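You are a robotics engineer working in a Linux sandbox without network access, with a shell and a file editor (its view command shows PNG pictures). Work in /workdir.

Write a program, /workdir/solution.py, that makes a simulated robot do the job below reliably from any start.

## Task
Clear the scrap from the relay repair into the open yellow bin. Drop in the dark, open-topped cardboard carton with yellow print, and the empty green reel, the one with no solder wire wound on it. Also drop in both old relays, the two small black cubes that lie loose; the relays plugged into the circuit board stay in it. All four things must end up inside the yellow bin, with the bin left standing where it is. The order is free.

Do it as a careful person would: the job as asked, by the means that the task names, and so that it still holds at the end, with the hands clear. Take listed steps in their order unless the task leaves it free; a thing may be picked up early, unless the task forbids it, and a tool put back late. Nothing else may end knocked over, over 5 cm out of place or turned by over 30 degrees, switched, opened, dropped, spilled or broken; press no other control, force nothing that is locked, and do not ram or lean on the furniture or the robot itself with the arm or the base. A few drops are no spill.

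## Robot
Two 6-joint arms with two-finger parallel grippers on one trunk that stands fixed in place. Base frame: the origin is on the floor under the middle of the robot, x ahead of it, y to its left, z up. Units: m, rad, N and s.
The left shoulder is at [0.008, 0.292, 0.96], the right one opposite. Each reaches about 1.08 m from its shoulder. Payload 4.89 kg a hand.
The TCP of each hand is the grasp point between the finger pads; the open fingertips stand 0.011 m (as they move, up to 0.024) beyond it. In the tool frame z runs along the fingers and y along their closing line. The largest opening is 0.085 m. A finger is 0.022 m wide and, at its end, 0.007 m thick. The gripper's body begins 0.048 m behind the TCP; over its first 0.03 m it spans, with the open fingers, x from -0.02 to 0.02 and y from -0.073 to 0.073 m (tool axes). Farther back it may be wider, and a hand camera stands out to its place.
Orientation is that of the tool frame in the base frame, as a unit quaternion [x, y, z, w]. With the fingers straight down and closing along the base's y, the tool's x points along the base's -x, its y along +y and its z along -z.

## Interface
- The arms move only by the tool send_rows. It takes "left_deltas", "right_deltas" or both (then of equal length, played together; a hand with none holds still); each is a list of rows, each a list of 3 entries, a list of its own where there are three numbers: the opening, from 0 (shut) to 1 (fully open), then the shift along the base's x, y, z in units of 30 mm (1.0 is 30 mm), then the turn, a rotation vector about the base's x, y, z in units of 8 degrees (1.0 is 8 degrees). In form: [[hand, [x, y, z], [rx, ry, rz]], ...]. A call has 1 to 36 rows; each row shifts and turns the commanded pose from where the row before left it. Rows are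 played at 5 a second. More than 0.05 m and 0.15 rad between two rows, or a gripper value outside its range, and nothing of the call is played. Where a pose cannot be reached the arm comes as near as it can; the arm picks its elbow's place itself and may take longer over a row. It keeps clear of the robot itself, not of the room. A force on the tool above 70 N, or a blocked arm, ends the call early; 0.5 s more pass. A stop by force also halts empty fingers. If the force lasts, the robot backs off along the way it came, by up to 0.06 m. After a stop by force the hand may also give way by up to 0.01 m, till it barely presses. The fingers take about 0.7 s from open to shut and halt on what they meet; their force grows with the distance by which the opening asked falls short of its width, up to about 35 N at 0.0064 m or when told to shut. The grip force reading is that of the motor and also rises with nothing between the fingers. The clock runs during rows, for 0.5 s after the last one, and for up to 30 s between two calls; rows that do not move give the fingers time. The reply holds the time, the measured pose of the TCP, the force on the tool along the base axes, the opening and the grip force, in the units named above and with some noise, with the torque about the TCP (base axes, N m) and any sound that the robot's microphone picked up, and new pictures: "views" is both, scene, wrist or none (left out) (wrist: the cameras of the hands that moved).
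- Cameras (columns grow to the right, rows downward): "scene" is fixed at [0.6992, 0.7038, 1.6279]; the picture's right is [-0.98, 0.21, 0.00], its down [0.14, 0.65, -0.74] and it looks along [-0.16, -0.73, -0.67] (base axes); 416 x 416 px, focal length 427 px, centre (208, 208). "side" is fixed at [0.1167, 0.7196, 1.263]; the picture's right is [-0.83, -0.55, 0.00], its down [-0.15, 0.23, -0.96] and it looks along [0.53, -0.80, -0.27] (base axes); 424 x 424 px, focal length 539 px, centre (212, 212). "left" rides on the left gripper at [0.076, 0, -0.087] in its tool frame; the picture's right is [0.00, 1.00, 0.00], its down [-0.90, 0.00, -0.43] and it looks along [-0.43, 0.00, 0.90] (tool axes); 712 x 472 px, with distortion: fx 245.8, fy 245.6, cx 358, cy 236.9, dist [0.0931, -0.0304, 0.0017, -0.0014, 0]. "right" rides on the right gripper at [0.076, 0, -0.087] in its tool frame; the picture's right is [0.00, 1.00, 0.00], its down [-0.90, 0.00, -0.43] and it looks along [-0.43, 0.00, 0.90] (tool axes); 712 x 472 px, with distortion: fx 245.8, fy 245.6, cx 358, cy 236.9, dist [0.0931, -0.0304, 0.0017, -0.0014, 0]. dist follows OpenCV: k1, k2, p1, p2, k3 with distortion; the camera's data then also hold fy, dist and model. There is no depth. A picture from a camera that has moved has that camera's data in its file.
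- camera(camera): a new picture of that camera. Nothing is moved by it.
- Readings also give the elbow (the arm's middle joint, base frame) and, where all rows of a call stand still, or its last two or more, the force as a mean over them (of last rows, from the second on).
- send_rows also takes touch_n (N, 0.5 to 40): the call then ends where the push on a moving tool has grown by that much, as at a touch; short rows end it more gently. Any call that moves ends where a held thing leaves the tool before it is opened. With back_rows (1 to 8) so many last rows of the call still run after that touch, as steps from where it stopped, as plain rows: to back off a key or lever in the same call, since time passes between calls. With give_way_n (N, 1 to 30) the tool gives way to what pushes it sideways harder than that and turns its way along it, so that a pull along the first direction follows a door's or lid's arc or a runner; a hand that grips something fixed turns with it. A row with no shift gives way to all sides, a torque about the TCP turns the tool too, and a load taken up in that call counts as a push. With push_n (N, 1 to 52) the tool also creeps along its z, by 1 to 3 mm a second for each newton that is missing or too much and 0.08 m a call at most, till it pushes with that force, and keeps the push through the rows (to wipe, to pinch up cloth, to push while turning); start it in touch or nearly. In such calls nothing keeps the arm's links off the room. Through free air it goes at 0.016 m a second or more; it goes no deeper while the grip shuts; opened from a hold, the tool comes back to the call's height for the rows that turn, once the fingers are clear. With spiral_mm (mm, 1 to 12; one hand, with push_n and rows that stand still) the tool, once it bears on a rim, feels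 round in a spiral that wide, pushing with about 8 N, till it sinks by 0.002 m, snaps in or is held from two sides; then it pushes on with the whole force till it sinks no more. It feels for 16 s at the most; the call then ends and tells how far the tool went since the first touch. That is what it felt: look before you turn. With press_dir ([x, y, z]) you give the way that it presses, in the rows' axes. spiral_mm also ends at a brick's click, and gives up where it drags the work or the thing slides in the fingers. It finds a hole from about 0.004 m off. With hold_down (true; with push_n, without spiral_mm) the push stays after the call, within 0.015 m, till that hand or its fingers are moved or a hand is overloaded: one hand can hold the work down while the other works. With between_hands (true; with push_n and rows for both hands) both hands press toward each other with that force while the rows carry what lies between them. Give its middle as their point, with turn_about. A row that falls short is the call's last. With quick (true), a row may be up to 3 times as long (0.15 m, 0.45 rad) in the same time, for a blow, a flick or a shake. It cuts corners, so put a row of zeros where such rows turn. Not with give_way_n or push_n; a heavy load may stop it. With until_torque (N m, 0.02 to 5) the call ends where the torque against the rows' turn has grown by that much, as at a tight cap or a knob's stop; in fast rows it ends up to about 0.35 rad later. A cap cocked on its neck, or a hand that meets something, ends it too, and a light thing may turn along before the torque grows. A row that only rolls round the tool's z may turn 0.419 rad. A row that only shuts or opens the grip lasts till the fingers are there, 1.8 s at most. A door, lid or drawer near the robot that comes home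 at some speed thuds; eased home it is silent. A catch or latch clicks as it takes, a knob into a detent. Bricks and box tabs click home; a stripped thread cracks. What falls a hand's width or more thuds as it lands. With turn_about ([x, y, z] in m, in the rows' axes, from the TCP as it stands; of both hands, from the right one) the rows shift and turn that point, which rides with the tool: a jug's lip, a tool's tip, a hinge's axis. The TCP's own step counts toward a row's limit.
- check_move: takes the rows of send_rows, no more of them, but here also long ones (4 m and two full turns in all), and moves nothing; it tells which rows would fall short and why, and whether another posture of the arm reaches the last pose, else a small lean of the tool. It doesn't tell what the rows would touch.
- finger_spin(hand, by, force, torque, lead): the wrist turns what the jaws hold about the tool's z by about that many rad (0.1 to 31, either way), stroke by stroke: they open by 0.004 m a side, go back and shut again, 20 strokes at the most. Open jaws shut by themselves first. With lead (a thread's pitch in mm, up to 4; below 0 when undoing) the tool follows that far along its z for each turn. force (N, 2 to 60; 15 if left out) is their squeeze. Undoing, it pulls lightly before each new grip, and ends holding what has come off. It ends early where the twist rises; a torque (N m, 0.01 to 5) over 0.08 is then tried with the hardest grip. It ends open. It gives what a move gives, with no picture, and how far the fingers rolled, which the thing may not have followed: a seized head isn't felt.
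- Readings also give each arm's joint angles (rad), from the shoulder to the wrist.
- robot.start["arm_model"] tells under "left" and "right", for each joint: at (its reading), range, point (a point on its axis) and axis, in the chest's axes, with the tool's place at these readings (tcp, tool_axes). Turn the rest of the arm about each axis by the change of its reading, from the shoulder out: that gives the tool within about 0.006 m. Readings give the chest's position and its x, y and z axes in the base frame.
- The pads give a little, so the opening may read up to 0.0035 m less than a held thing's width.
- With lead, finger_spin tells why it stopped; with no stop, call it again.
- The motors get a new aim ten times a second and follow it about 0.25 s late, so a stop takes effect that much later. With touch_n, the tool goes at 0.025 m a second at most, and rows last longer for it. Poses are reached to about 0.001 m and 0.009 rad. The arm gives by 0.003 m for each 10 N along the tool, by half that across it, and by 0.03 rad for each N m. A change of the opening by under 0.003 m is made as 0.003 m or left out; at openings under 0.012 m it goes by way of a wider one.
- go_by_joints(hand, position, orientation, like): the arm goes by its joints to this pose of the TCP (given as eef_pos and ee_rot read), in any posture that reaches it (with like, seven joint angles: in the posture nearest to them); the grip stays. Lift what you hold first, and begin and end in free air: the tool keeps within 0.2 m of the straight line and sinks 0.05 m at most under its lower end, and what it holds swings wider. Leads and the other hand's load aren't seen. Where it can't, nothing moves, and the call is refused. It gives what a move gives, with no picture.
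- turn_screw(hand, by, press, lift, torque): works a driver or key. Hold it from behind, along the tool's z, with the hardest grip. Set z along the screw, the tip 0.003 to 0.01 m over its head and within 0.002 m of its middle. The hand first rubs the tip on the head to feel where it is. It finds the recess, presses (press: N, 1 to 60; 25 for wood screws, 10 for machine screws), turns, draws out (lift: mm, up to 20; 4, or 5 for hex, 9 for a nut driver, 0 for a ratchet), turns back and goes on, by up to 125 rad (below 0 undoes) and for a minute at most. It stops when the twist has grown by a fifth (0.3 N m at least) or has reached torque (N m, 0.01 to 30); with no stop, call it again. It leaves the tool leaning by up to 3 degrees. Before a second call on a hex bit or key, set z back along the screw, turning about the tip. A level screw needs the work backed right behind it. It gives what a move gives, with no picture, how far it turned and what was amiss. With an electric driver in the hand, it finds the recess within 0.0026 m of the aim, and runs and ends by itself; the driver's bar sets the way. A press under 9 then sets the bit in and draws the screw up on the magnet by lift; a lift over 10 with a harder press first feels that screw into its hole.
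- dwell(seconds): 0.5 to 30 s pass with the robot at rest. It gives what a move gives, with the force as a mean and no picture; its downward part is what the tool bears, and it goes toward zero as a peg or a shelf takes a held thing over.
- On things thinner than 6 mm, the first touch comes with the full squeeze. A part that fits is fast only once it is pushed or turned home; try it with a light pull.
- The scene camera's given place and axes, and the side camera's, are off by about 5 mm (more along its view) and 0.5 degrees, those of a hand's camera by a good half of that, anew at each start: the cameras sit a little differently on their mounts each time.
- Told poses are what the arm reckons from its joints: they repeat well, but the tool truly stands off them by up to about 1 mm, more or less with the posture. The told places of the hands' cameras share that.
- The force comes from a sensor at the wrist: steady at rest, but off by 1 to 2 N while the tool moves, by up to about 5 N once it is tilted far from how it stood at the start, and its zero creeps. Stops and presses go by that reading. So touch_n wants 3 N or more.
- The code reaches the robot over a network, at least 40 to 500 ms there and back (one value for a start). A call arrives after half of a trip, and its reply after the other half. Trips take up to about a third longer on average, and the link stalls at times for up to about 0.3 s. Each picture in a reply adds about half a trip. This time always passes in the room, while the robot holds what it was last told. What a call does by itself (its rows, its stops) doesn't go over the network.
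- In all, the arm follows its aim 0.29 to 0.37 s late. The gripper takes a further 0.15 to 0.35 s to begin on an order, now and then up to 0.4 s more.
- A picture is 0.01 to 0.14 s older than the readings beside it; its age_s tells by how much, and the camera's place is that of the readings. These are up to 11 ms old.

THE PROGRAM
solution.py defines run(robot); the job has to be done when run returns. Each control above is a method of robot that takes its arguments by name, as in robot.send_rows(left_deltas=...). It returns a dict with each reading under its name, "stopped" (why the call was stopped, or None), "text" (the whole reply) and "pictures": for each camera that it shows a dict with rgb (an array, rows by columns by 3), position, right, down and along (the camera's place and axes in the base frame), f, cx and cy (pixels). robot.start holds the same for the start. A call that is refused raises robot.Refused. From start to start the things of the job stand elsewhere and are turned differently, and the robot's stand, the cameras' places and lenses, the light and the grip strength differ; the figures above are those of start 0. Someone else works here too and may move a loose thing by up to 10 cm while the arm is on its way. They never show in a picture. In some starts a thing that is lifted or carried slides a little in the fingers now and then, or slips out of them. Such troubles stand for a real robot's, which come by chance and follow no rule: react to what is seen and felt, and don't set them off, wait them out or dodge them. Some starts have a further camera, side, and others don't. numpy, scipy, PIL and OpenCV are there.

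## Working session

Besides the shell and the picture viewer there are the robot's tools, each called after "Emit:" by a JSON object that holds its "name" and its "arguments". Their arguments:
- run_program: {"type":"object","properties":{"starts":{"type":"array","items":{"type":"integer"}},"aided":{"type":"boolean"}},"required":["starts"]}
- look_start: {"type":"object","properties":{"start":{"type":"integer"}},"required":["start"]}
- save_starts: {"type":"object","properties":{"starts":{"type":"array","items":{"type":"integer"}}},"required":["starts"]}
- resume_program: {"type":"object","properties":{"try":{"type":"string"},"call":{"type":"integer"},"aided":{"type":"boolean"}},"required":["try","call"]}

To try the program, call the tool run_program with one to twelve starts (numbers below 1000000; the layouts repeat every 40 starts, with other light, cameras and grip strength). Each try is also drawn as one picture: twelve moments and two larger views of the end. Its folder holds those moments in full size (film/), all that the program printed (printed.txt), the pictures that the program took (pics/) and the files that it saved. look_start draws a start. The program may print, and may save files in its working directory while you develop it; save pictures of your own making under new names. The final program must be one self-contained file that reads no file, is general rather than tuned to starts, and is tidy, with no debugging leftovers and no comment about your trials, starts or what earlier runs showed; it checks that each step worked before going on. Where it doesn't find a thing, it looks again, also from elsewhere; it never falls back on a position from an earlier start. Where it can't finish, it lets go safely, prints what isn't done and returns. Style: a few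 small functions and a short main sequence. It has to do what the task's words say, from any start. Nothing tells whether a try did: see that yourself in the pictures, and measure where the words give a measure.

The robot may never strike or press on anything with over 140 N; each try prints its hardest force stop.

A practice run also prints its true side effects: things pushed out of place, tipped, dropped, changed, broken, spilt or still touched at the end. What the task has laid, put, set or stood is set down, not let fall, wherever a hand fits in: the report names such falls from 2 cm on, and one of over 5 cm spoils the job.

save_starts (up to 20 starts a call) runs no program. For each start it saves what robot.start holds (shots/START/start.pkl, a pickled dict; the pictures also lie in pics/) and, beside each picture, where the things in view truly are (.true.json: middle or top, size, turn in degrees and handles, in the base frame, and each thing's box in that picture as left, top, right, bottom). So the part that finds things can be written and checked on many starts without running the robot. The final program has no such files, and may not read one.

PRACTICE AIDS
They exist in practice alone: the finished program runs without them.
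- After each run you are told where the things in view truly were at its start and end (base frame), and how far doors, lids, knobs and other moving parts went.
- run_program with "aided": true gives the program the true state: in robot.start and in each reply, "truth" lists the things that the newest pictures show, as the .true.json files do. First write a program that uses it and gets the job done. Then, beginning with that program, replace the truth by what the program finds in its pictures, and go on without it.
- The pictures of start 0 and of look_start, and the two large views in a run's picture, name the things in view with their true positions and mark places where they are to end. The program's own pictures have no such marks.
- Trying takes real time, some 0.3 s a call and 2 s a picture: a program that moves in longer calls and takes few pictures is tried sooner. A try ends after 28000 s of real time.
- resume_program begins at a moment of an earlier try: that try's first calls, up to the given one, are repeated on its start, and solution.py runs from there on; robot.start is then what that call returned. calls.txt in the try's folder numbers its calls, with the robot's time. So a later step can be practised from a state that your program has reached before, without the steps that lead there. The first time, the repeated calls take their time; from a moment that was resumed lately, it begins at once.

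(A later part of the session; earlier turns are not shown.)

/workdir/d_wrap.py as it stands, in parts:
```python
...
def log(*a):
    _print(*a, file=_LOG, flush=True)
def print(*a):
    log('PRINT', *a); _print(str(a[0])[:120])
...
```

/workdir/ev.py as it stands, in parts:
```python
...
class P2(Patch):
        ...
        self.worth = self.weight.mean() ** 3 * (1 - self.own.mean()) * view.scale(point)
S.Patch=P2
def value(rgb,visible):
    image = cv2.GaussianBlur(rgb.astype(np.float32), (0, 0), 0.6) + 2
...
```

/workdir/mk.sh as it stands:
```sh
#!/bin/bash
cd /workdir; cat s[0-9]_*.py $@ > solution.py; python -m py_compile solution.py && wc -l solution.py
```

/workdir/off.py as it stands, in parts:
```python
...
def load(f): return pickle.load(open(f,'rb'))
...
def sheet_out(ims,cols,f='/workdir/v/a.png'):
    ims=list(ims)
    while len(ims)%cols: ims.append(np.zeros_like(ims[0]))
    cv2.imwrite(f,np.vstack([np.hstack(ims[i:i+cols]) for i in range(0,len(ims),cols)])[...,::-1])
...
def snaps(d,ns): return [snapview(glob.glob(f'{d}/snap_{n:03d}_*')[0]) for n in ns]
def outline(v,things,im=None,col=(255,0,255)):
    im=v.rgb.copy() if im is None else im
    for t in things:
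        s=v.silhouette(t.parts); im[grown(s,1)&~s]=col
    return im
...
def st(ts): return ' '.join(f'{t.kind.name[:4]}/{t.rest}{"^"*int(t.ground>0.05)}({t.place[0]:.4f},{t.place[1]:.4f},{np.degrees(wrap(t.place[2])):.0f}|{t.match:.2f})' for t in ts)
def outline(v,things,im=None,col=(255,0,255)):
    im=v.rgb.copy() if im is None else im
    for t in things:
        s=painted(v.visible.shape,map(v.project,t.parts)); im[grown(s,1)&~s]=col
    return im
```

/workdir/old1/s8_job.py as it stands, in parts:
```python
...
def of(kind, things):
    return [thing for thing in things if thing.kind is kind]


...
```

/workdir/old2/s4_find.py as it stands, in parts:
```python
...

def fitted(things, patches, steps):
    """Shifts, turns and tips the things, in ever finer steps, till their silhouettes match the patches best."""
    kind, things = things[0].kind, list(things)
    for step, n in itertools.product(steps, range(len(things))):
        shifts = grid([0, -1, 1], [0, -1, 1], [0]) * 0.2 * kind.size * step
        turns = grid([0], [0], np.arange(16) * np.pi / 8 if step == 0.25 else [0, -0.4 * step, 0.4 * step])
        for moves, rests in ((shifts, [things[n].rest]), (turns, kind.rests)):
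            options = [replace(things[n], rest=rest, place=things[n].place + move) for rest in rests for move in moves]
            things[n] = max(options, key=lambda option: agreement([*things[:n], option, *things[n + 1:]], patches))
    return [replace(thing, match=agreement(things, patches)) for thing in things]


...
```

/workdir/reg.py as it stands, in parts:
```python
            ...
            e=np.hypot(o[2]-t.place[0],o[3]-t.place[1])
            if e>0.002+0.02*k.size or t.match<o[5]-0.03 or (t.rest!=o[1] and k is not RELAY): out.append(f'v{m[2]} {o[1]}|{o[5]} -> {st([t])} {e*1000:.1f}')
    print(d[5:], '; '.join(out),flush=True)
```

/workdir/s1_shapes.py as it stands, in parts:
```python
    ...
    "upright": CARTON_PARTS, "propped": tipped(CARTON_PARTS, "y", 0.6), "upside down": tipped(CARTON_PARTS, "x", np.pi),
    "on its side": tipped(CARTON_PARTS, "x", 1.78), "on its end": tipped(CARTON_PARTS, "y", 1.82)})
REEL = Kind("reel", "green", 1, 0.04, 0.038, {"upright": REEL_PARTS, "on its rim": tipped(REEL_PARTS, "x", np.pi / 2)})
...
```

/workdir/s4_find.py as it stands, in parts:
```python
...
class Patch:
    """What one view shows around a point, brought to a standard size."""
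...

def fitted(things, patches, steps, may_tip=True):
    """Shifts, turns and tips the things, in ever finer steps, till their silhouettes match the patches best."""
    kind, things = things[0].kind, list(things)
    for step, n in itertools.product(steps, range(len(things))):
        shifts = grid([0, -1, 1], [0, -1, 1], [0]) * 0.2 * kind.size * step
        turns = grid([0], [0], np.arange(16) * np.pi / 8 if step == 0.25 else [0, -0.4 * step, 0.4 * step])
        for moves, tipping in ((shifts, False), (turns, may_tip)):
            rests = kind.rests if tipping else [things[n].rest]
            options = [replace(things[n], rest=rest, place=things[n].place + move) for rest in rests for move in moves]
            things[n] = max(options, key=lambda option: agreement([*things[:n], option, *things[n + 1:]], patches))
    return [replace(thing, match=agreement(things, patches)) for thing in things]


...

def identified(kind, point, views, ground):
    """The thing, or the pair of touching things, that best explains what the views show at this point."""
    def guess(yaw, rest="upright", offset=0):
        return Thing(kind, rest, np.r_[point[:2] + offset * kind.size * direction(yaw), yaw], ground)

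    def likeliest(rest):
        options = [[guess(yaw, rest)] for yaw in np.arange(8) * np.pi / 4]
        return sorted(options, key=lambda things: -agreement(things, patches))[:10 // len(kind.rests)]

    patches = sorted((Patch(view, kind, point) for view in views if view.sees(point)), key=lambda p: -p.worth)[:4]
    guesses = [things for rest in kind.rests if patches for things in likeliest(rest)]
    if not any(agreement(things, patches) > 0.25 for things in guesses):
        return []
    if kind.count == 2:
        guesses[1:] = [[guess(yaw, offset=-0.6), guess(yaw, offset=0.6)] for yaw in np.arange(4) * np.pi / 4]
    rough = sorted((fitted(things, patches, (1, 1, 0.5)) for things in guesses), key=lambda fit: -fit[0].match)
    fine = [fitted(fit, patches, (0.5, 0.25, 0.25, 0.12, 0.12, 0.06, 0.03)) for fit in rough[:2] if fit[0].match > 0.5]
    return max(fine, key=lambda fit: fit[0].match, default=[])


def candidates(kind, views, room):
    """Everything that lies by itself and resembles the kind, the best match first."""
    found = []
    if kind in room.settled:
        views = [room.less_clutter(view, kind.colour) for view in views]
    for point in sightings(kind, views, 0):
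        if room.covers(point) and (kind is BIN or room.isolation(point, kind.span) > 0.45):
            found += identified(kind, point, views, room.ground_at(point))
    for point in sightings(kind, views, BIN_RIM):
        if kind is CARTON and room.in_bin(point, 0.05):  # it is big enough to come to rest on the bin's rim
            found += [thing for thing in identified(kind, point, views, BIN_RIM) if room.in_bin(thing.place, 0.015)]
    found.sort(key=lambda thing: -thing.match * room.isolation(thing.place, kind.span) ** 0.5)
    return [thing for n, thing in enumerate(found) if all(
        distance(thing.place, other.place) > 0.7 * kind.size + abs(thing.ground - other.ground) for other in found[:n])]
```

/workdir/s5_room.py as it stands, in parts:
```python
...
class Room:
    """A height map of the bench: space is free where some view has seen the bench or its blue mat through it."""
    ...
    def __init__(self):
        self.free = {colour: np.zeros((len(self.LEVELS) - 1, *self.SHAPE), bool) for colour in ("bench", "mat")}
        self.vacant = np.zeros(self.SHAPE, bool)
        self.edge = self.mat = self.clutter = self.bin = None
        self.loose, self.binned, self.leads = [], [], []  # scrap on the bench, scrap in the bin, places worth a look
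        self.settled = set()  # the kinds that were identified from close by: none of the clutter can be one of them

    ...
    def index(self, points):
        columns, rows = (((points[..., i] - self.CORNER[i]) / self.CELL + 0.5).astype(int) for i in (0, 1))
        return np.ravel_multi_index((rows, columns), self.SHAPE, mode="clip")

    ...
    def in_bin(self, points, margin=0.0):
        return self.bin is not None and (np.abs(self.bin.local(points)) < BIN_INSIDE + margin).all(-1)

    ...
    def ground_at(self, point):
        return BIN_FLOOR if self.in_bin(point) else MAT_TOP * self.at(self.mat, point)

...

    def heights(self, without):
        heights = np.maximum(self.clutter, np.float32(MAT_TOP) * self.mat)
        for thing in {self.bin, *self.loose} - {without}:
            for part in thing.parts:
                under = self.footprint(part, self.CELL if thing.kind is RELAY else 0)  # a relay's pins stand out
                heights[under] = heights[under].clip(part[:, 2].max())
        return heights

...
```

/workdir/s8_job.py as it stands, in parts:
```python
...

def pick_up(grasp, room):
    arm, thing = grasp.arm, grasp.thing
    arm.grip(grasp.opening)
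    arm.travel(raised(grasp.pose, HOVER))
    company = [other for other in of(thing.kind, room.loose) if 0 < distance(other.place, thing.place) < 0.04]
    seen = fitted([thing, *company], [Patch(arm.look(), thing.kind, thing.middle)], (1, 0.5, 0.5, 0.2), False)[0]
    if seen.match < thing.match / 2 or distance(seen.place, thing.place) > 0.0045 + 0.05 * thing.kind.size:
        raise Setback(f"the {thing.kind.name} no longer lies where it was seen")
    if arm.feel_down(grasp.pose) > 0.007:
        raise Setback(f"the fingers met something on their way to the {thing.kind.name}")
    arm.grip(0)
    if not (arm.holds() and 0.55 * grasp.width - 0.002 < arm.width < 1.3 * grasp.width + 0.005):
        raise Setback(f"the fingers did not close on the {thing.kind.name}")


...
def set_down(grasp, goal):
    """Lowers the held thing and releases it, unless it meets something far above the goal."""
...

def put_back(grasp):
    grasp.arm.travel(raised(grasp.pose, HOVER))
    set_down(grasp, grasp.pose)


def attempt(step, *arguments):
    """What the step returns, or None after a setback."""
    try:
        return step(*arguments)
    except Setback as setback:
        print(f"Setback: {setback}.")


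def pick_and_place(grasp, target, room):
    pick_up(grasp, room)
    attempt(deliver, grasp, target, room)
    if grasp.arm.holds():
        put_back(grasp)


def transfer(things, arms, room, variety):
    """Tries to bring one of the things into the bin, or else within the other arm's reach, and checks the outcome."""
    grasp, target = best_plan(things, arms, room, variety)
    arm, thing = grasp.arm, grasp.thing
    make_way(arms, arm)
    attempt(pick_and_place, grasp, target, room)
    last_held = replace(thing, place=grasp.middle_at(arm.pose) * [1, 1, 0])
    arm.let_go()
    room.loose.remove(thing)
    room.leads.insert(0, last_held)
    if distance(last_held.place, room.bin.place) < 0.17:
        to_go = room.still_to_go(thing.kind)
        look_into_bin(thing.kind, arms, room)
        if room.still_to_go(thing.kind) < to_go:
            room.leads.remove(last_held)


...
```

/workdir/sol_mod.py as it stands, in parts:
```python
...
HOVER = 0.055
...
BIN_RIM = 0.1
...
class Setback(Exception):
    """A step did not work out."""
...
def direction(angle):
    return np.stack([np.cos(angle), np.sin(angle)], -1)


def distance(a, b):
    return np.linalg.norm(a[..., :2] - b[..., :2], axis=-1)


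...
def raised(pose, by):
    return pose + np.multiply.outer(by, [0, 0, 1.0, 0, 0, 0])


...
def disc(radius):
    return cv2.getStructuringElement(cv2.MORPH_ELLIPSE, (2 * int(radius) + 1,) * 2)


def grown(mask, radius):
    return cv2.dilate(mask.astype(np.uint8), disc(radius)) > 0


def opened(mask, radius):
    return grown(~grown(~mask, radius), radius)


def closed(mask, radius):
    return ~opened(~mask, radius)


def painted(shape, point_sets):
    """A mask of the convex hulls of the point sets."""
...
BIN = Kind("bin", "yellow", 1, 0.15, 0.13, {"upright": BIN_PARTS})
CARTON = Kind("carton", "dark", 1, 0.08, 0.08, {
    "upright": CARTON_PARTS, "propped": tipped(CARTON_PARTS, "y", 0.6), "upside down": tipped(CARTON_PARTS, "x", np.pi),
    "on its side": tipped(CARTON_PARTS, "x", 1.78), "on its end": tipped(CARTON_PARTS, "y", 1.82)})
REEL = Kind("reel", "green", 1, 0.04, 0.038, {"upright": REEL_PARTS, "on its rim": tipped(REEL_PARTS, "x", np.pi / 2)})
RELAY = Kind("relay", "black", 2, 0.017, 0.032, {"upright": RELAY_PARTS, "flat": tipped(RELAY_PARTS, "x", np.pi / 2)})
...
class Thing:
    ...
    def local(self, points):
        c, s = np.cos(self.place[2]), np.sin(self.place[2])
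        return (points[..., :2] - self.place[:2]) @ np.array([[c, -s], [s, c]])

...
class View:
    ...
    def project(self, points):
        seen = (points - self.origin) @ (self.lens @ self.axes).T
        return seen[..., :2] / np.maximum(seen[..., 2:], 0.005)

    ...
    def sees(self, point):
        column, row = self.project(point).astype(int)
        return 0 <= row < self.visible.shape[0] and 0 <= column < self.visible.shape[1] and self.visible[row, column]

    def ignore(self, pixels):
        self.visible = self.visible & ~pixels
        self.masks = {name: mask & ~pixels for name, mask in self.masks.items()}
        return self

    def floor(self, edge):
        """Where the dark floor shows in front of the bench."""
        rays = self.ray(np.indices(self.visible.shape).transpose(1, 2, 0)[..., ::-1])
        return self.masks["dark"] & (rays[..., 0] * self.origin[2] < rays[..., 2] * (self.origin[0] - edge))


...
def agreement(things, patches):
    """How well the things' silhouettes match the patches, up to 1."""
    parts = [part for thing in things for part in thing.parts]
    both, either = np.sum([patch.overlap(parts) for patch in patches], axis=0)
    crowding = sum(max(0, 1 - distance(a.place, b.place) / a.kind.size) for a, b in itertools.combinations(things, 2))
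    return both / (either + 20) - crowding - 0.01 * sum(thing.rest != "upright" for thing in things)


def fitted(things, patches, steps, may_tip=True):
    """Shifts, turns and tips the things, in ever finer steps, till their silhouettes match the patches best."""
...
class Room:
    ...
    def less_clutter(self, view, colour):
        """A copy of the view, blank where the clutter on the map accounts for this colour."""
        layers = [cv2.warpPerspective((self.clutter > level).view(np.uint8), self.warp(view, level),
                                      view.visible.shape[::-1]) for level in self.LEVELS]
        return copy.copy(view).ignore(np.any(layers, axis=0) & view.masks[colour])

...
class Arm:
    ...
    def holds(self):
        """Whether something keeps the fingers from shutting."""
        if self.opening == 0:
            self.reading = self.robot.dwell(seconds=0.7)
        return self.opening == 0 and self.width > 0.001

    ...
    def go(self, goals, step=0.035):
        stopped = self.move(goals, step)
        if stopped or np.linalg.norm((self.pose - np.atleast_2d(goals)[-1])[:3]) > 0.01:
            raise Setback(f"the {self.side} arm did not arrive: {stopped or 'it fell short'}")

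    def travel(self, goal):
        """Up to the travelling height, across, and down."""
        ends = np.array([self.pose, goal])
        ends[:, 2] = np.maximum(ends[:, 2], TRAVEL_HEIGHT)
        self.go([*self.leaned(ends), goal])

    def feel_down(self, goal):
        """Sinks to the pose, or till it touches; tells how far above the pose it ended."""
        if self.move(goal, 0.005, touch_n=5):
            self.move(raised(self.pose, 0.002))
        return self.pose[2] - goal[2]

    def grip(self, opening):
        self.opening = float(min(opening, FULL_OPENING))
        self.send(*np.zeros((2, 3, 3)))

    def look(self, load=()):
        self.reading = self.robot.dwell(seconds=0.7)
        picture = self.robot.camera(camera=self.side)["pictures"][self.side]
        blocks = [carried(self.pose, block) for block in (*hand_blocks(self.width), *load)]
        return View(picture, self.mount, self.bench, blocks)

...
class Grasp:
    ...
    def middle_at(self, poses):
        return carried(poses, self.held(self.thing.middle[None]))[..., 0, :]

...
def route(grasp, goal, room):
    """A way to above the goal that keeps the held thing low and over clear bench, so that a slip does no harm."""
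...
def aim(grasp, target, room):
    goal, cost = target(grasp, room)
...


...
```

View /workdir/v/a.png

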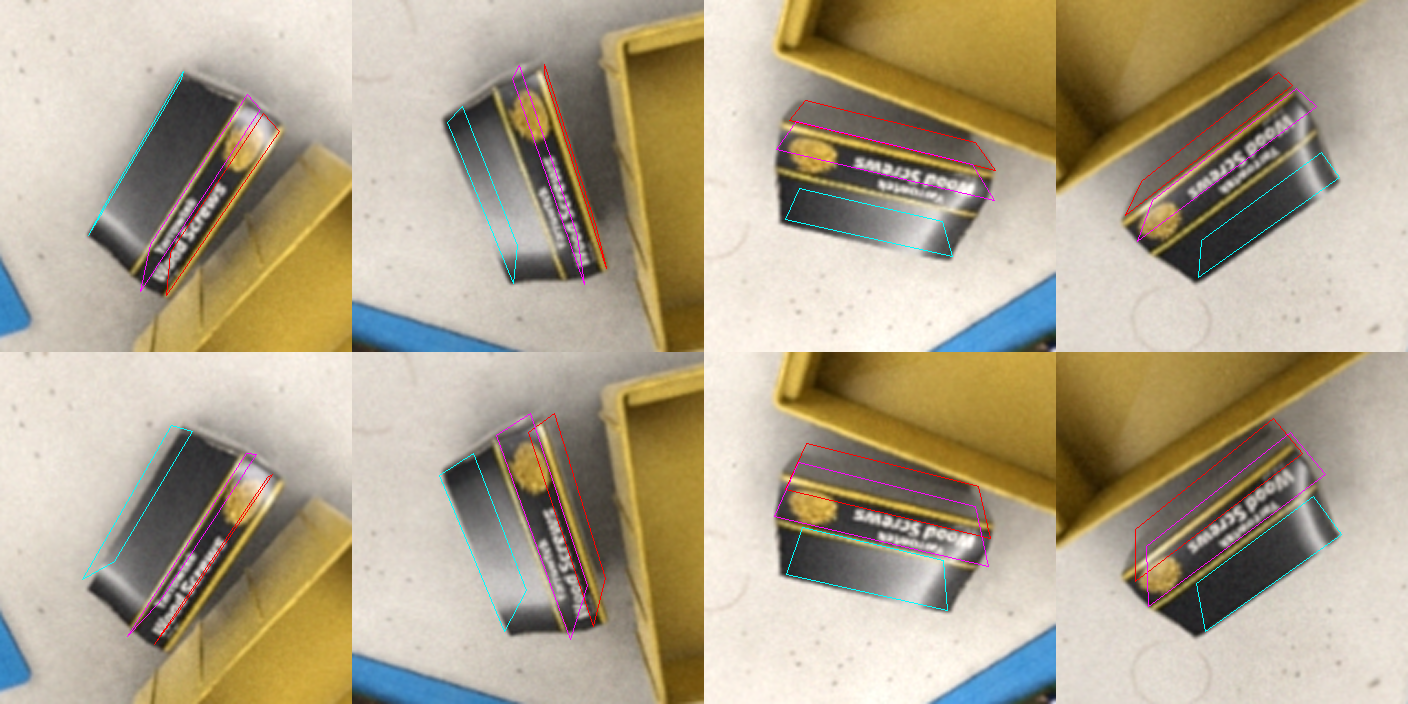

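```bash
cd /workdir && sed -i 's/tipped(CARTON_PARTS, "x", 1.78)/tipped(CARTON_PARTS, "x", np.pi \/ 2)/; s/tipped(CARTON_PARTS, "y", 1.82)/tipped(CARTON_PARTS, "y", np.pi \/ 2)/' s1_shapes.py && (R=1 V=9 python ev.py > v/e1.txt & sleep 3; R=4 V=0.53 F=v/b.png python ev.py > v/e2.txt; wait; R=4 V=0.45 F=v/c.png python ev.py > v/e3.txt & sleep 3; R=3 V=0.53 DW=0.2 F=v/d.png python ev.py > v/e4.txt; wait); paste v/e1.txt <(cut -d' ' -f3- v/e2.txt) <(cut -d' ' -f3- v/e3.txt) <(cut -d' ' -f3- v/e4.txt) | sed -e 's/on its //g' -e 's/_start/ /' -e 's/0\.\([0-9]\{3\}\)[0-9]/\1/g'
```

```text
016 208 0 upright^(693,067,86|0.91)	upright^(693,067,-92|0.89)	upright^(692,067,86|0.88)	upright^(693,067,86|0.91)
016 210 0 end(719,130,-43|0.90)	end(719,131,-42|0.91)	end(720,130,-41|0.91)	end(719,131,-42|0.91)
016 212 0 propped(638,134,-93|0.91)	propped(639,134,-91|0.86)	propped(639,135,-91|0.84)	propped(639,134,-91|0.91)
016 213 0 propped(560,346,50|0.87)	propped(562,344,45|0.85)	propped(564,342,45|0.89)	propped(562,342,45|0.88)
017 210 0 upside down(646,119,157|0.87)	upright(646,112,157|0.92)	upright(646,113,-23|0.93)	upside down(646,119,157|0.90)
017 210 1 upright(619,117,149|0.89)	side(619,129,-31|0.92)	upright(620,117,150|0.93)	side(619,129,-31|0.92)
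018 205 0 upright(701,047,42|0.83)	upright(701,047,42|0.85)	upright(701,047,42|0.84)	upright(701,047,42|0.87)
018 205 1 side(716,076,47|0.82)	side(714,079,45|0.82)	side(713,080,43|0.81)	side(715,079,48|0.86)
018 212 0 upright(641,125,58|0.86)	upright(641,124,56|0.88)	upright(642,123,56|0.83)	upright(641,125,58|0.90)
018 212 1 upright(634,063,70|0.94)	upright(633,064,68|0.91)	upright(633,063,70|0.80)	upright(633,064,68|0.93)
018 240 0 end(634,192,132|0.65)	propped(652,196,33|0.66)	side(639,200,-111|0.58)	side(639,200,-113|0.67)
018 241 0 end(553,321,103|0.88)	end(553,320,105|0.88)	end(553,320,105|0.87)	end(552,320,105|0.91)
018 243 0 propped(669,030,-79|0.86)	propped(669,029,-79|0.87)	propped(669,029,-79|0.86)	propped(669,029,-79|0.88)
018 243 1 propped(718,049,-84|0.85)	upright(723,041,91|0.81)	propped(719,049,-81|0.83)	propped(718,049,-84|0.86)
018 246 0 side(653,401,-165|0.81)	side(654,400,-166|0.77)	side(655,400,-163|0.73)	side(654,399,-166|0.80)
018 249 0 propped(627,334,0|0.73)	propped(627,332,7|0.74)	upright(631,333,25|0.68)	propped(627,333,6|0.74)
018 249 1 end(589,300,-60|0.78)	end(586,299,-51|0.75)	end(586,299,-50|0.72)	end(587,299,-52|0.76)
018 254 0 upright(661,046,-104|0.90)	upside down(658,050,76|0.92)	upside down(658,050,76|0.93)	upside down(658,050,76|0.93)
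013 205 0 upright^(644,054,45|0.91)	upright^(644,054,45|0.93)	upright^(645,053,45|0.92)	upright^(644,054,45|0.94)
```

```bash
cd /workdir && cat > q5.py <<'E'
exec(open('ev.py').read().split('ims=[]')[0])
sets=[s for s in load('v/set.pkl') if (s[0][5:],s[1]) in (('018_start240',0),('018_start249',0))]
rows=[]
for (d,k,tag,ns,rd),tr in zip(sets,([0.658,0.188,np.radians(39)],[0.627,0.326,np.radians(15)])):
    w=snaps(d,ns); t=Thing(CARTON,'on its side',np.array(tr)); row=[]
    for v in w: v.value=value(v.rgb,v.visible)
    for R,V in ((4,.53),(8,.4),(12,.33)):
        ps=[P2(v,CARTON,t.middle) for v in w]
        print(R,V,round(agreement([t],ps),2),st(fitted([t],ps,(0.5,0.25,0.12,0.06),False)))
        for p in ps:
            im=np.dstack([255-255*p.own,255*p.weight*~p.own,255*p.weight*~p.own]).astype(np.uint8)
            s=painted(p.SHAPE,[(p.view.project(q)-p.corner)*p.zoom for q in t.parts]); im[grown(s,1)&~s]=(0,160,255); row.append(im)
    rows+=row
sheet_out(rows,12)
E
python q5.py
```

```text
4 0.53 0.63 cart/on its side(0.6540,0.1899,36|0.64)
8 0.4 0.55 cart/on its side(0.6540,0.1899,42|0.57)
12 0.33 0.45 cart/on its side(0.6550,0.1880,43|0.46)
4 0.53 0.69 cart/on its side(0.6260,0.3239,12|0.70)
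8 0.4 0.68 cart/on its side(0.6260,0.3250,15|0.69)
12 0.33 0.64 cart/on its side(0.6260,0.3250,15|0.64)
```

View /workdir/v/a.png

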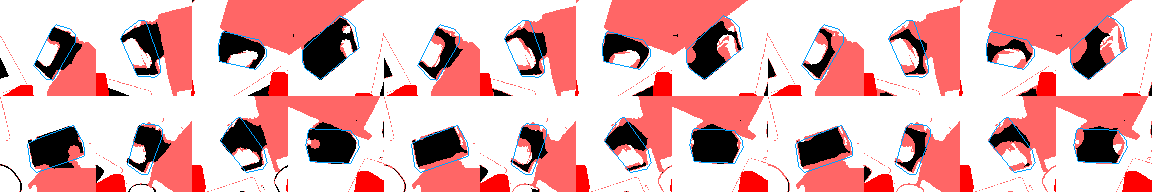

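```bash
cd /workdir && python - <<'E'
def sub(f,a,b):
    s=open(f).read(); assert s.count(a)==1,(f,a,s.count(a)); open(f,'w').write(s.replace(a,b))
sub('s4_find.py','''def fitted(things, patches, steps, may_tip=True):
    """Shifts, turns and tips the things, in ever finer steps, till their silhouettes match the patches best."""''','''def fitted(things, patches, steps):
    """Shifts and turns the things (and tips relays) in ever finer steps, till they match the patches best."""''')
sub('s4_find.py','''        for moves, tipping in ((shifts, False), (turns, may_tip)):
''','''        for moves, tipping in ((shifts, False), (turns, kind is RELAY)):
''')
s=open('s4_find.py').read()
i=s.index('def identified'); j=s.index('def candidates')
s=s[:i]+'''def identified(kind, point, views, ground, room):
    """The thing, or the pair of touching things, that best explains what the views show at this point."""
    def guess(yaw, rest="upright", offset=0):
        return Thing(kind, rest, np.r_[point[:2] + offset * kind.size * direction(yaw), yaw], ground)

    def likeliest(rest):
        options = [[guess(yaw, rest)] for yaw in np.arange(8) * np.pi / 4]
        return sorted(options, key=lambda things: -agreement(things, patches))[:15 // len(kind.rests)]

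    def merit(things):
        return things[0].match - 0.03 * room.misses(things[0])

    patches = sorted((Patch(view, kind, point) for view in views if view.sees(point)), key=lambda p: -p.worth)[:4]
    guesses = [things for rest in kind.rests if patches for things in likeliest(rest)]
    if not any(agreement(things, patches) > 0.25 for things in guesses):
        return []
    if kind.count == 2:
        guesses[1:] = [[guess(yaw, offset=-0.6), guess(yaw, offset=0.6)] for yaw in np.arange(4) * np.pi / 4]
    rough = sorted((fitted(things, patches, (1, 1, 0.5)) for things in guesses), key=merit)
    fine = [fitted(fit, patches, (0.5, 0.25, 0.25, 0.12, 0.12, 0.06, 0.03)) for fit in rough[-3:] if fit[0].match > 0.5]
    return max(fine, key=merit, default=[])


'''+s[j:]
open('s4_find.py','w').write(s)
sub('s4_find.py','identified(kind, point, views, room.ground_at(point))','identified(kind, point, views, room.ground_at(point), room)')
sub('s4_find.py','''            found += [thing for thing in identified(kind, point, views, BIN_RIM) if room.in_bin(thing.place, 0.015)]
''','''            perched = identified(kind, point, views, BIN_RIM, room)
            found += [thing for thing in perched if room.in_bin(thing.place, 0.015)]
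''')
sub('s5_room.py','''        self.settled = set()''','''        self.missed = []  # things as they seemed to lie when a grasp missed them
        self.settled = set()''')
sub('s5_room.py','''    def heights(self, without):''','''    def misses(self, thing):
        return sum(other.rest == thing.rest and distance(other.place, thing.place) < 0.012 for other in self.missed)

    def heights(self, without):''')
s=open('s8_job.py').read()
i=s.index('def pick_up'); j=s.index('def aim')
s=s[:i]+'''def still_there(thing, view, room):
    """Whether the thing lies as it was seen, so far as the bin does not hide it."""
    company = [other for other in of(thing.kind, room.loose) if 0 < distance(other.place, thing.place) < 0.04]
    patch = Patch(view.ignore(view.masks["yellow"]), thing.kind, thing.middle)
    seen = fitted([thing, *company], [patch], (1, 0.5, 0.5, 0.2))[0]
    allowed = (0.0045 + 0.05 * thing.kind.size) * (1 + 2 * room.misses(thing))
    return seen.match > thing.match / 2 and distance(seen.place, thing.place) < allowed


def pick_up(grasp, room):
    arm, thing = grasp.arm, grasp.thing
    arm.grip(grasp.opening)
    arm.travel(raised(grasp.pose, HOVER))
    if not still_there(thing, arm.look(), room):
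        raise Setback(f"the {thing.kind.name} no longer lies where it was seen")
    if arm.feel_down(grasp.pose) > 0.007:
        raise Setback(f"the fingers met something on their way to the {thing.kind.name}")
    arm.grip(0)
    if not (arm.holds() and 0.55 * grasp.width - 0.002 < arm.width < 1.3 * grasp.width + 0.005):
        raise Setback(f"the fingers did not close on the {thing.kind.name}")
    return True


'''+s[j:]
i=s.index('def pick_and_place'); j=s.index('def transfer')
s=s[:i]+s[j:]
s=s.replace('''    attempt(pick_and_place, grasp, target, room)
''','''    if attempt(pick_up, grasp, room):
        attempt(deliver, grasp, target, room)
        attempt(put_back, grasp)
    else:
        room.missed.append(thing)
''')
s=s.replace('''def put_back(grasp):
    grasp.arm.travel(raised(grasp.pose, HOVER))
    set_down(grasp, grasp.pose)
''','''def put_back(grasp):
    """Returns the thing to where it lay, if it is still in the hand."""
    if grasp.arm.holds():
        grasp.arm.travel(raised(grasp.pose, HOVER))
        set_down(grasp, grasp.pose)
''')
open('s8_job.py','w').write(s)
s=open('ev.py').read().replace('S.Patch=P2\n','')
open('ev.py','w').write(s)
E
python ev.py | sed -e 's/on its //g' -e 's/_start/ /' -e 's/0\.\([0-9]\{3\}\)[0-9]/\1/g'
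cat > q5.py <<'E'
from off import *
for d,k,tag,ns,rd in [s for s in load('v/set.pkl') if (s[0][5:],s[1]) in (('018_start240',0),('018_start249',0),('018_start205',0))]:
    room=Room(); room.__dict__.update(rd); room.bin=Thing(BIN,'upright',rd['bin']); room.settled={CARTON}; room.loose=[]; room.missed=[]
    w=snaps(d,ns)
    for v in w: v.ignore(v.floor(room.edge+0.004))
    for i in range(6):
        c=candidates(CARTON,w,room)[:1]
        h=snaps(d,[ns[-1]+1])[0]
        print(d[5:],st(c), c and still_there(c[0],h,room)); room.missed+=c
E
python q5.py
```

```text
016 208 0 upright^(693,067,86|0.91)
016 210 0 end(719,130,-43|0.90)
016 212 0 propped(638,134,-93|0.91)
016 213 0 propped(557,345,51|0.87)
017 210 0 upside down(646,119,157|0.87)
017 210 1 upright(619,117,149|0.89)
018 205 0 upright(701,047,42|0.83)
018 205 1 side(716,076,47|0.82)
018 212 0 upright(641,125,58|0.86)
018 212 1 upright(634,063,70|0.94)
018 240 0 propped(650,198,38|0.65)
018 241 0 end(553,321,104|0.88)
018 243 0 propped(669,030,-79|0.86)
018 243 1 propped(719,050,-82|0.85)
018 246 0 side(653,401,-165|0.81)
018 249 0 propped(627,334,0|0.73)
018 249 1 end(589,300,-60|0.78)
018 254 0 upside down(658,052,76|0.91)
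013 205 0 upright^(644,054,45|0.91)
018_start205 cart/upright(0.7018,0.0471,42|0.83) True
018_start205 cart/upright(0.7018,0.0471,42|0.83) True
018_start205 cart/upside down(0.6954,0.0469,43|0.81) True
018_start205 cart/on its side(0.6954,0.0445,42|0.81) False
018_start205 cart/upright(0.7018,0.0471,42|0.83) True
018_start205 cart/upside down(0.6954,0.0469,43|0.81) True
018_start240 cart/propped(0.6505,0.1989,38|0.65) False
018_start240 cart/on its side(0.6394,0.1995,-112|0.65) False
018_start240 cart/on its end(0.6340,0.1929,132|0.65) False
018_start240 cart/upright(0.6414,0.1944,75|0.63) False
018_start240 cart/upside down(0.6385,0.2009,67|0.62) False
018_start240 cart/propped(0.6505,0.1989,38|0.65) False
018_start249 cart/propped(0.6279,0.3342,0|0.73) False
018_start249 cart/upright(0.6110,0.3376,84|0.72) True
018_start249 cart/propped(0.6049,0.3411,-82|0.71) False
018_start249 cart/propped(0.6279,0.3342,0|0.73) True
018_start249 cart/on its side(0.6061,0.3430,83|0.69) False
018_start249 cart/on its side(0.6214,0.3366,-148|0.69) False
```

```bash
cd /workdir && cat > q6.py <<'E'
exec(open('ev.py').read().split('ims=[]')[0])
sets=[s for s in load('v/set.pkl') if (s[0][5:],s[1]) in (('018_start240',0),('018_start249',0),('018_start205',0),('018_start205',1))]
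rows=[]
for d,k,tag,ns,rd in sets:
    for v in snaps(d,ns):
        val=value(v.rgb,v.visible); c=np.array([358,170]); sl=np.s_[70:290,270:450]
        g=cv2.GaussianBlur(val,(0,0),0.8); gm=np.hypot(cv2.Sobel(g,cv2.CV_32F,1,0),cv2.Sobel(g,cv2.CV_32F,0,1))/8
        own=opened(binary_fill_holes(closed(((val<0.33)&v.masks['dark'])|(gm>0.022),1)&~opened(v.masks['yellow'],6)),2)&~opened(v.masks['yellow'],6)
        im=np.dstack([val.clip(0,1)*255]*3).astype(np.uint8); im[own]=im[own]//2+np.uint8([110,0,0]); rows.append(im[sl])
sheet_out(rows,8)
E
python q6.py
```

```text
(no output)
```

View /workdir/v/a.png

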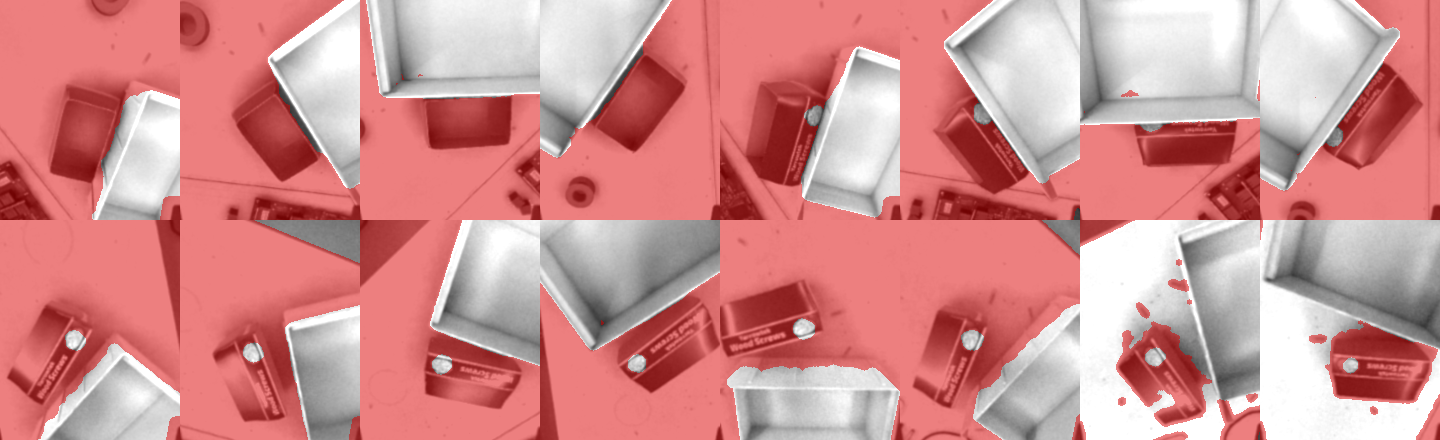

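```bash
cd /workdir && cat > q6.py <<'E'
exec(open('ev.py').read().split('ims=[]')[0])
def mend(v,V,R):
    deep=v.masks['dark']&(v.value<V)
    cs=cv2.findContours(closed(opened(deep,1),R).view(np.uint8),cv2.RETR_EXTERNAL,cv2.CHAIN_APPROX_SIMPLE)[0]
    hull=painted(deep.shape,cs)&v.visible
    v.ignore(v.masks['dark']&~hull); v.masks['dark']=hull; return v
ims=[]
for d,k,tag,ns,rd in load('v/set.pkl'):
    room=Room(); room.__dict__.update(rd); room.bin=Thing(BIN,'upright',rd['bin']); room.settled=set(); room.loose=[]; room.missed=[]
    w=snaps(d,ns)
    for v in w: v.value=value(v.rgb,v.visible); v.ignore(v.floor(room.edge+0.004))
    w=[mend(room.less_clutter(v,'dark'),V,R) for v in w]
    c=candidates(CARTON,w,room); print(d[5:],k,st(c[:1])[5:])
    for v in (w[0],w[3 if len(w)>3 else 1]):
        im=v.rgb.copy(); im[v.masks['dark']]=im[v.masks['dark']]//2+np.uint8([0,100,0]); im=outline(v,c[:1],im); p=v.project(c[0].middle).astype(int) if c else np.array([358,200])
        p=np.clip(p,[90,90],[620,380]); ims.append(im[p[1]-88:p[1]+88,p[0]-88:p[0]+88].copy())
sheet_out(ims,8,os.environ.get('F','/workdir/v/a.png'))
E
(R=6 V=0.33 python q6.py > v/e1.txt & sleep 3; R=6 V=0.4 F=v/b.png python q6.py > v/e2.txt; wait; R=10 V=0.28 F=v/c.png python q6.py > v/e3.txt & sleep 3; R=6 V=0.46 F=v/d.png python q6.py > v/e4.txt; wait); paste v/e1.txt <(cut -d' ' -f3- v/e2.txt) <(cut -d' ' -f3- v/e3.txt) <(cut -d' ' -f3- v/e4.txt) | sed -e 's/on its //g' -e 's/_start/ /' -e 's/0\.\([0-9]\{3\}\)[0-9]/\1/g'
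```

```text
016 208 0 upright^(691,068,88|0.91)	upright^(692,066,88|0.90)	upright^(691,070,90|0.90)	upright^(692,067,88|0.91)
016 210 0 end(720,130,-40|0.89)	end(720,130,-42|0.93)	end(720,131,-42|0.82)	end(720,130,-42|0.93)
016 212 0 propped(638,135,-93|0.90)	propped(638,135,-94|0.91)	end(640,173,-3|0.84)	propped(638,135,-93|0.91)
016 213 0 propped(564,340,46|0.85)	propped(564,342,44|0.86)	upright(564,316,23|0.79)	propped(564,342,45|0.85)
017 210 0 upright(645,113,155|0.92)	side(642,125,-25|0.95)	side(643,123,-24|0.93)	side(643,125,-25|0.94)
017 210 1 upright(619,117,149|0.93)	side(618,130,-32|0.94)	upright(620,117,-30|0.88)	side(622,131,149|0.90)
018 205 0 upright(701,047,43|0.87)	upright(701,047,44|0.87)	upright(701,047,42|0.79)	upright(700,046,43|0.87)
018 205 1 side(714,079,43|0.81)	side(715,079,44|0.84)	side(713,079,42|0.81)	side(716,077,43|0.86)
018 212 0 upright(641,124,57|0.90)	upright(641,123,56|0.94)		upright(641,124,56|0.91)
018 212 1 upright(634,064,70|0.93)	upright(633,063,70|0.95)	upright(633,062,70|0.92)	upright(634,063,70|0.95)
018 240 0 end(639,192,-56|0.56)	propped(654,196,29|0.69)		end(641,195,-67|0.76)
018 241 0 end(554,320,102|0.90)	end(553,319,105|0.91)	end(552,322,104|0.89)	end(552,320,107|0.91)
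018 243 0 propped(669,031,-80|0.90)	propped(669,031,-79|0.90)	end(665,052,11|0.87)	propped(668,030,-79|0.89)
018 243 1 propped(719,051,-81|0.89)	propped(719,050,-83|0.89)	propped(718,051,-82|0.83)	propped(719,050,-82|0.88)
018 246 0 side(656,408,177|0.83)	side(654,401,-166|0.87)	side(658,411,174|0.78)	side(654,401,-163|0.91)
018 249 0 side(618,344,81|0.69)	propped(628,332,4|0.78)	side(614,345,84|0.66)	propped(628,331,1|0.82)
018 249 1 upright(587,262,62|0.71)	end(589,299,-56|0.79)	end(588,299,-57|0.68)	end(587,299,-51|0.80)
018 254 0 upside down(657,049,75|0.95)	upside down(658,049,77|0.95)	upside down(657,049,76|0.95)	upside down(658,050,76|0.94)
013 205 0 upright^(646,053,44|0.94)	upright^(645,054,45|0.93)	upright^(646,052,42|0.93)	upright^(645,055,46|0.93)
```

```bash
cd /workdir && cat > q7.py <<'E'
from off import *
import os
G0=float(os.environ.get('G',0.12)); W=float(os.environ.get('W',0.5))
class P3(Patch):
    def __init__(self, view, kind, point):
        super().__init__(view,kind,point)
        warp = np.c_[np.diag(self.zoom), -self.zoom * self.corner]
        grey=np.log(cv2.GaussianBlur(cv2.warpAffine(view.rgb[...,0],warp,self.SHAPE).astype(np.float32),(0,0),0.8)+30)
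        self.sharp=(np.hypot(*np.gradient(grey))/G0).clip(0,1)
        self.sharp[grown(self.weight<1,2)]=0.5
    def overlap(self, parts):
        shape = painted(self.SHAPE, [(self.view.project(part) - self.corner) * self.zoom for part in parts])
        near = cv2.dilate(shape.view(np.uint8), np.ones((13, 13))) > shape
        rim = cv2.erode(shape.view(np.uint8), np.ones((2, 2))) < shape if 0 else cv2.morphologyEx(shape.view(np.uint8),cv2.MORPH_GRADIENT,disc(1))>0
        e=self.sharp[rim].mean() if rim.any() else 0
        return self.weight[shape & self.own].sum()*(1-W+W*e), self.weight[shape].sum() + (near & self.own).sum()
S.Patch=P3
src=open('s4_find.py').read(); exec(src[src.index('def identified'):src.index('def candidates')].replace('> 0.5]','> 0.3]').replace('> 0.25','> 0.15'),S.__dict__)
for d,k,tag,ns,rd in load('v/set.pkl'):
    room=Room(); room.__dict__.update(rd); room.bin=Thing(BIN,'upright',rd['bin']); room.settled={CARTON}; room.loose=[]; room.missed=[]
    w=snaps(d,ns)
    for v in w: v.ignore(v.floor(room.edge+0.004))
    c=candidates(CARTON,w,room); print(d[5:],k,st(c[:1])[5:])
    tr={('018_start240',0):[0.658,0.188,np.radians(39)],('018_start249',0):[0.627,0.326,np.radians(15)]}.get((d[5:],k))
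    if tr:
        t=Thing(CARTON,'on its side',np.array(tr)); print('  truth -',st(fitted([t],[P3(v,CARTON,t.middle) for v in w],(0.25,0.12,0.06)))[5:])
E
(W=0.5 python q7.py > v/e1.txt & sleep 3; W=0.8 python q7.py > v/e2.txt; wait; W=0.5 G=0.06 python q7.py > v/e3.txt & sleep 3; W=0.8 G=0.06 python q7.py > v/e4.txt; wait); paste v/e1.txt <(sed 's/^ *//' v/e2.txt | cut -d' ' -f3- ) <(sed 's/^ *//' v/e3.txt| cut -d' ' -f3-) <(sed 's/^ *//' v/e4.txt | cut -d' ' -f3-) | sed -e 's/on its //g' -e 's/_start/ /' -e 's/0\.\([0-9]\{3\}\)[0-9]/\1/g'
```

```text
016 208 0 upright^(692,067,88|0.79)	upright^(692,067,88|0.73)	upright^(693,066,87|0.80)	upright^(692,066,87|0.74)
016 210 0 end(719,130,-44|0.81)	end(720,130,-45|0.76)	end(719,131,-42|0.85)	end(719,131,-42|0.81)
016 212 0 propped(639,134,-93|0.80)	propped(639,134,-93|0.73)	propped(638,135,-93|0.81)	propped(639,134,-93|0.75)
016 213 0 upside down(557,343,55|0.65)	upside down(558,342,56|0.53)	upside down(558,342,56|0.67)	upright(560,342,56|0.58)
017 210 0 upright(645,113,158|0.85)	side(645,123,-25|0.85)	upright(644,114,158|0.86)	upright(646,113,159|0.85)
017 210 1 upright(619,118,152|0.87)	upright(619,118,152|0.86)	upright(617,119,153|0.88)	upright(619,118,152|0.88)
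018 205 0 upright(700,048,43|0.71)	upright(700,048,43|0.64)	upright(700,048,43|0.74)	upright(700,048,43|0.69)
018 205 1 side(716,076,45|0.69)	side(716,076,45|0.61)	side(716,076,47|0.73)	side(716,076,47|0.67)
018 212 0 upright(641,123,58|0.76)	upright(641,123,58|0.70)	upright(641,123,57|0.81)	upright(641,123,56|0.79)
018 212 1 upright(634,063,70|0.85)	upright(634,063,70|0.80)	upright(634,064,68|0.88)	upright(635,065,69|0.85)
018 240 0 end(635,195,129|0.51)	end(636,196,126|0.44)	propped(651,196,37|0.57)	propped(652,196,39|0.52)
  truth - side(656,187,38|0.52)	side(656,186,38|0.47)	side(655,186,36|0.56)	side(655,187,39|0.53)
018 241 0 end(553,320,105|0.68)	end(553,319,106|0.55)	end(553,320,105|0.68)	end(553,319,106|0.56)
018 243 0 propped(669,028,-79|0.75)	upside down(675,027,101|0.59)	propped(669,029,-79|0.79)	propped(669,028,-79|0.75)
018 243 1 upright(724,038,93|0.66)	propped(718,043,-84|0.63)	propped(718,045,-84|0.74)	propped(718,045,-84|0.69)
018 246 0 side(654,400,-164|0.60)	side(654,399,-164|0.48)	side(654,400,-164|0.60)	side(653,402,-169|0.48)
018 249 0 propped(627,334,9|0.58)	side(624,322,14|0.55)	propped(626,336,14|0.63)	upside down(629,328,-165|0.58)
  truth - side(626,322,14|0.58)	side(626,322,14|0.53)	side(626,322,14|0.63)	side(626,322,12|0.60)
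018 249 1 end(589,302,-55|0.66)	end(589,302,-55|0.59)	end(589,302,-55|0.70)	end(590,302,-56|0.64)
018 254 0 upside down(658,050,77|0.81)	upside down(658,050,77|0.75)	upside down(658,050,77|0.83)	upside down(658,050,76|0.79)
013 205 0 upright^(644,054,45|0.79)	upright^(644,055,45|0.71)	upright^(644,054,45|0.79)	upright^(644,054,45|0.72)
```

```bash
cd /workdir && sed -i 's/or (t.rest!=o\[1\] and k is not RELAY)/or (t.rest!=o[1] and k is not RELAY and not room.in_bin(t.place))/; s/if e>0.002+0.02\*k.size or/if e>0.002+0.02*k.size+0.006*room.in_bin(t.place) or/' reg.py; (OMP_NUM_THREADS=1 python reg.py 'runs/010_*' 'runs/011_start13*' 'runs/011_start14[0-4]' > v/r1.txt 2>&1 & sleep 3; OMP_NUM_THREADS=1 python reg.py 'runs/012_*' 'runs/011_start14[5-9]' 'runs/011_start15*' > v/r2.txt 2>&1; wait); cat v/r1.txt v/r2.txt | awk 'NF>1'; cat v/r1.txt v/r2.txt | wc -l
```

```text
010_start131 survey cart/upright(0.6104,-0.4225,6|0.91) 2.1
010_start134 survey bin/upright(0.6481,0.3114,-100|0.96) 1.9; survey cart/upright(0.5838,-0.0232,49|0.93) 1.8
010_start138 MISSING relay
011_start140 v20 upright|0.92 -> rela/flat(0.5414,0.1339,34|0.86) 1.6
011_start146 survey cart/upright(0.6372,-0.3745,13|0.91) 1.6
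012_start156 v37 upside down|0.8 -> cart/on its side(0.6572,0.2396,170|0.81) 9.8
36
```

```bash
cd /workdir && cat > d_drop2.py <<'E'
import os
_START = int(os.getcwd().split('start')[-1]) if 'start' in os.getcwd() else 0
_rng = np.random.default_rng(_START); _done = []; _M = _START % 4
def deliver(grasp, target, room, _f=deliver):
    k, arm = grasp.thing.kind, grasp.arm
    if k not in _done and target is into_bin:
        _done.append(k)
        if _M == 0:
            room.bin = replace(room.bin, place=room.bin.place + [*0.06 * direction(_rng.uniform(0, 6.3)), 0.2]); log('INJECT bin', room.bin.place)
        if _M == 1:
            if k is REEL:
                arm.go(raised(arm.pose, 0.05)); log('INJECT hold'); raise Setback('injected hold')
            log('INJECT handover'); return _f(grasp, to_other_arm, room)
        if _M >= 2 and k is not CARTON:
            path = route(grasp, aim(grasp, target, room), room)
            n = int(np.argmax(room.in_bin(grasp.middle_at(path), _rng.uniform(0.0, 0.06))))
            arm.go(path[:max(n, 1)], 0.025); arm.grip(grasp.release)
            log('INJECT drop', k.name, 'at', grasp.middle_at(arm.pose), 'bin-local', room.bin.local(grasp.middle_at(arm.pose)))
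            raise Setback('injected ' + k.name)
    return _f(grasp, target, room)
def get_bearings(arms, shift, _f=get_bearings):
    r = _f(arms, shift)
    if _M == 3 and shift == 0: raise Setback('injected survey')
    return r
E
./mk.sh d_wrap.py d_drop2.py
```

```text
1161 solution.py
```

Emit:
{"name": "run_program", "arguments": {"starts": [260]}}

```text
start 260: the program ran to its end; ended at 442 s after 204 calls; force stops 0; side effects: none; picture: runs/019_start260/film.png
truly, at the start (base frame, m): box of wood screws middle [0.66, -0.146, 0.876], turned -108.0 degrees; scrap parts bin middle [0.6, 0.144, 0.9], turned -63.0 degrees; empty reel middle [0.567, -0.071, 0.862], turned 146.0 degrees; old relay middle [0.844, -0.003, 0.861], turned 15.0 degrees; old relay middle [0.866, -0.001, 0.861], turned -135.0 degrees
truly, at the end (base frame, m): box of wood screws middle [0.606, 0.149, 0.894], turned -151.0 degrees; scrap parts bin middle [0.6, 0.144, 0.9], turned -63.0 degrees; empty reel middle [0.561, 0.123, 0.865], turned 132.0 degrees; old relay middle [0.546, 0.153, 0.862], turned 60.0 degrees; old relay middle [0.56, 0.091, 0.862], turned -118.0 degrees
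truly, parts that move: test key slides from 0 (shut) to 2 (open) mm: -0 at the start, -0 to -0 on the way, -0 at the end; meter dial turns from 0 (shut) to 120 (open) degrees: 0 at the start, 0 to 0 on the way, 0 at the end; black tweezers leg turns from 0 (shut) to 2 (open) degrees: -0 at the start, -0 to -0 on the way, -0 at the end; cover flap turns from 0 (shut) to 110 (open) degrees: -0 at the start, -0 to -0 on the way, -0 at the end; key ring turns from -70 (shut) to 70 (open) degrees: -0 at the start, -0 to -0 on the way, -0 at the end
Setback: the left arm did not arrive: stopped in row 17 (left hand): the held thing left the tool; the commanded pose is
All four things are in the bin.
```

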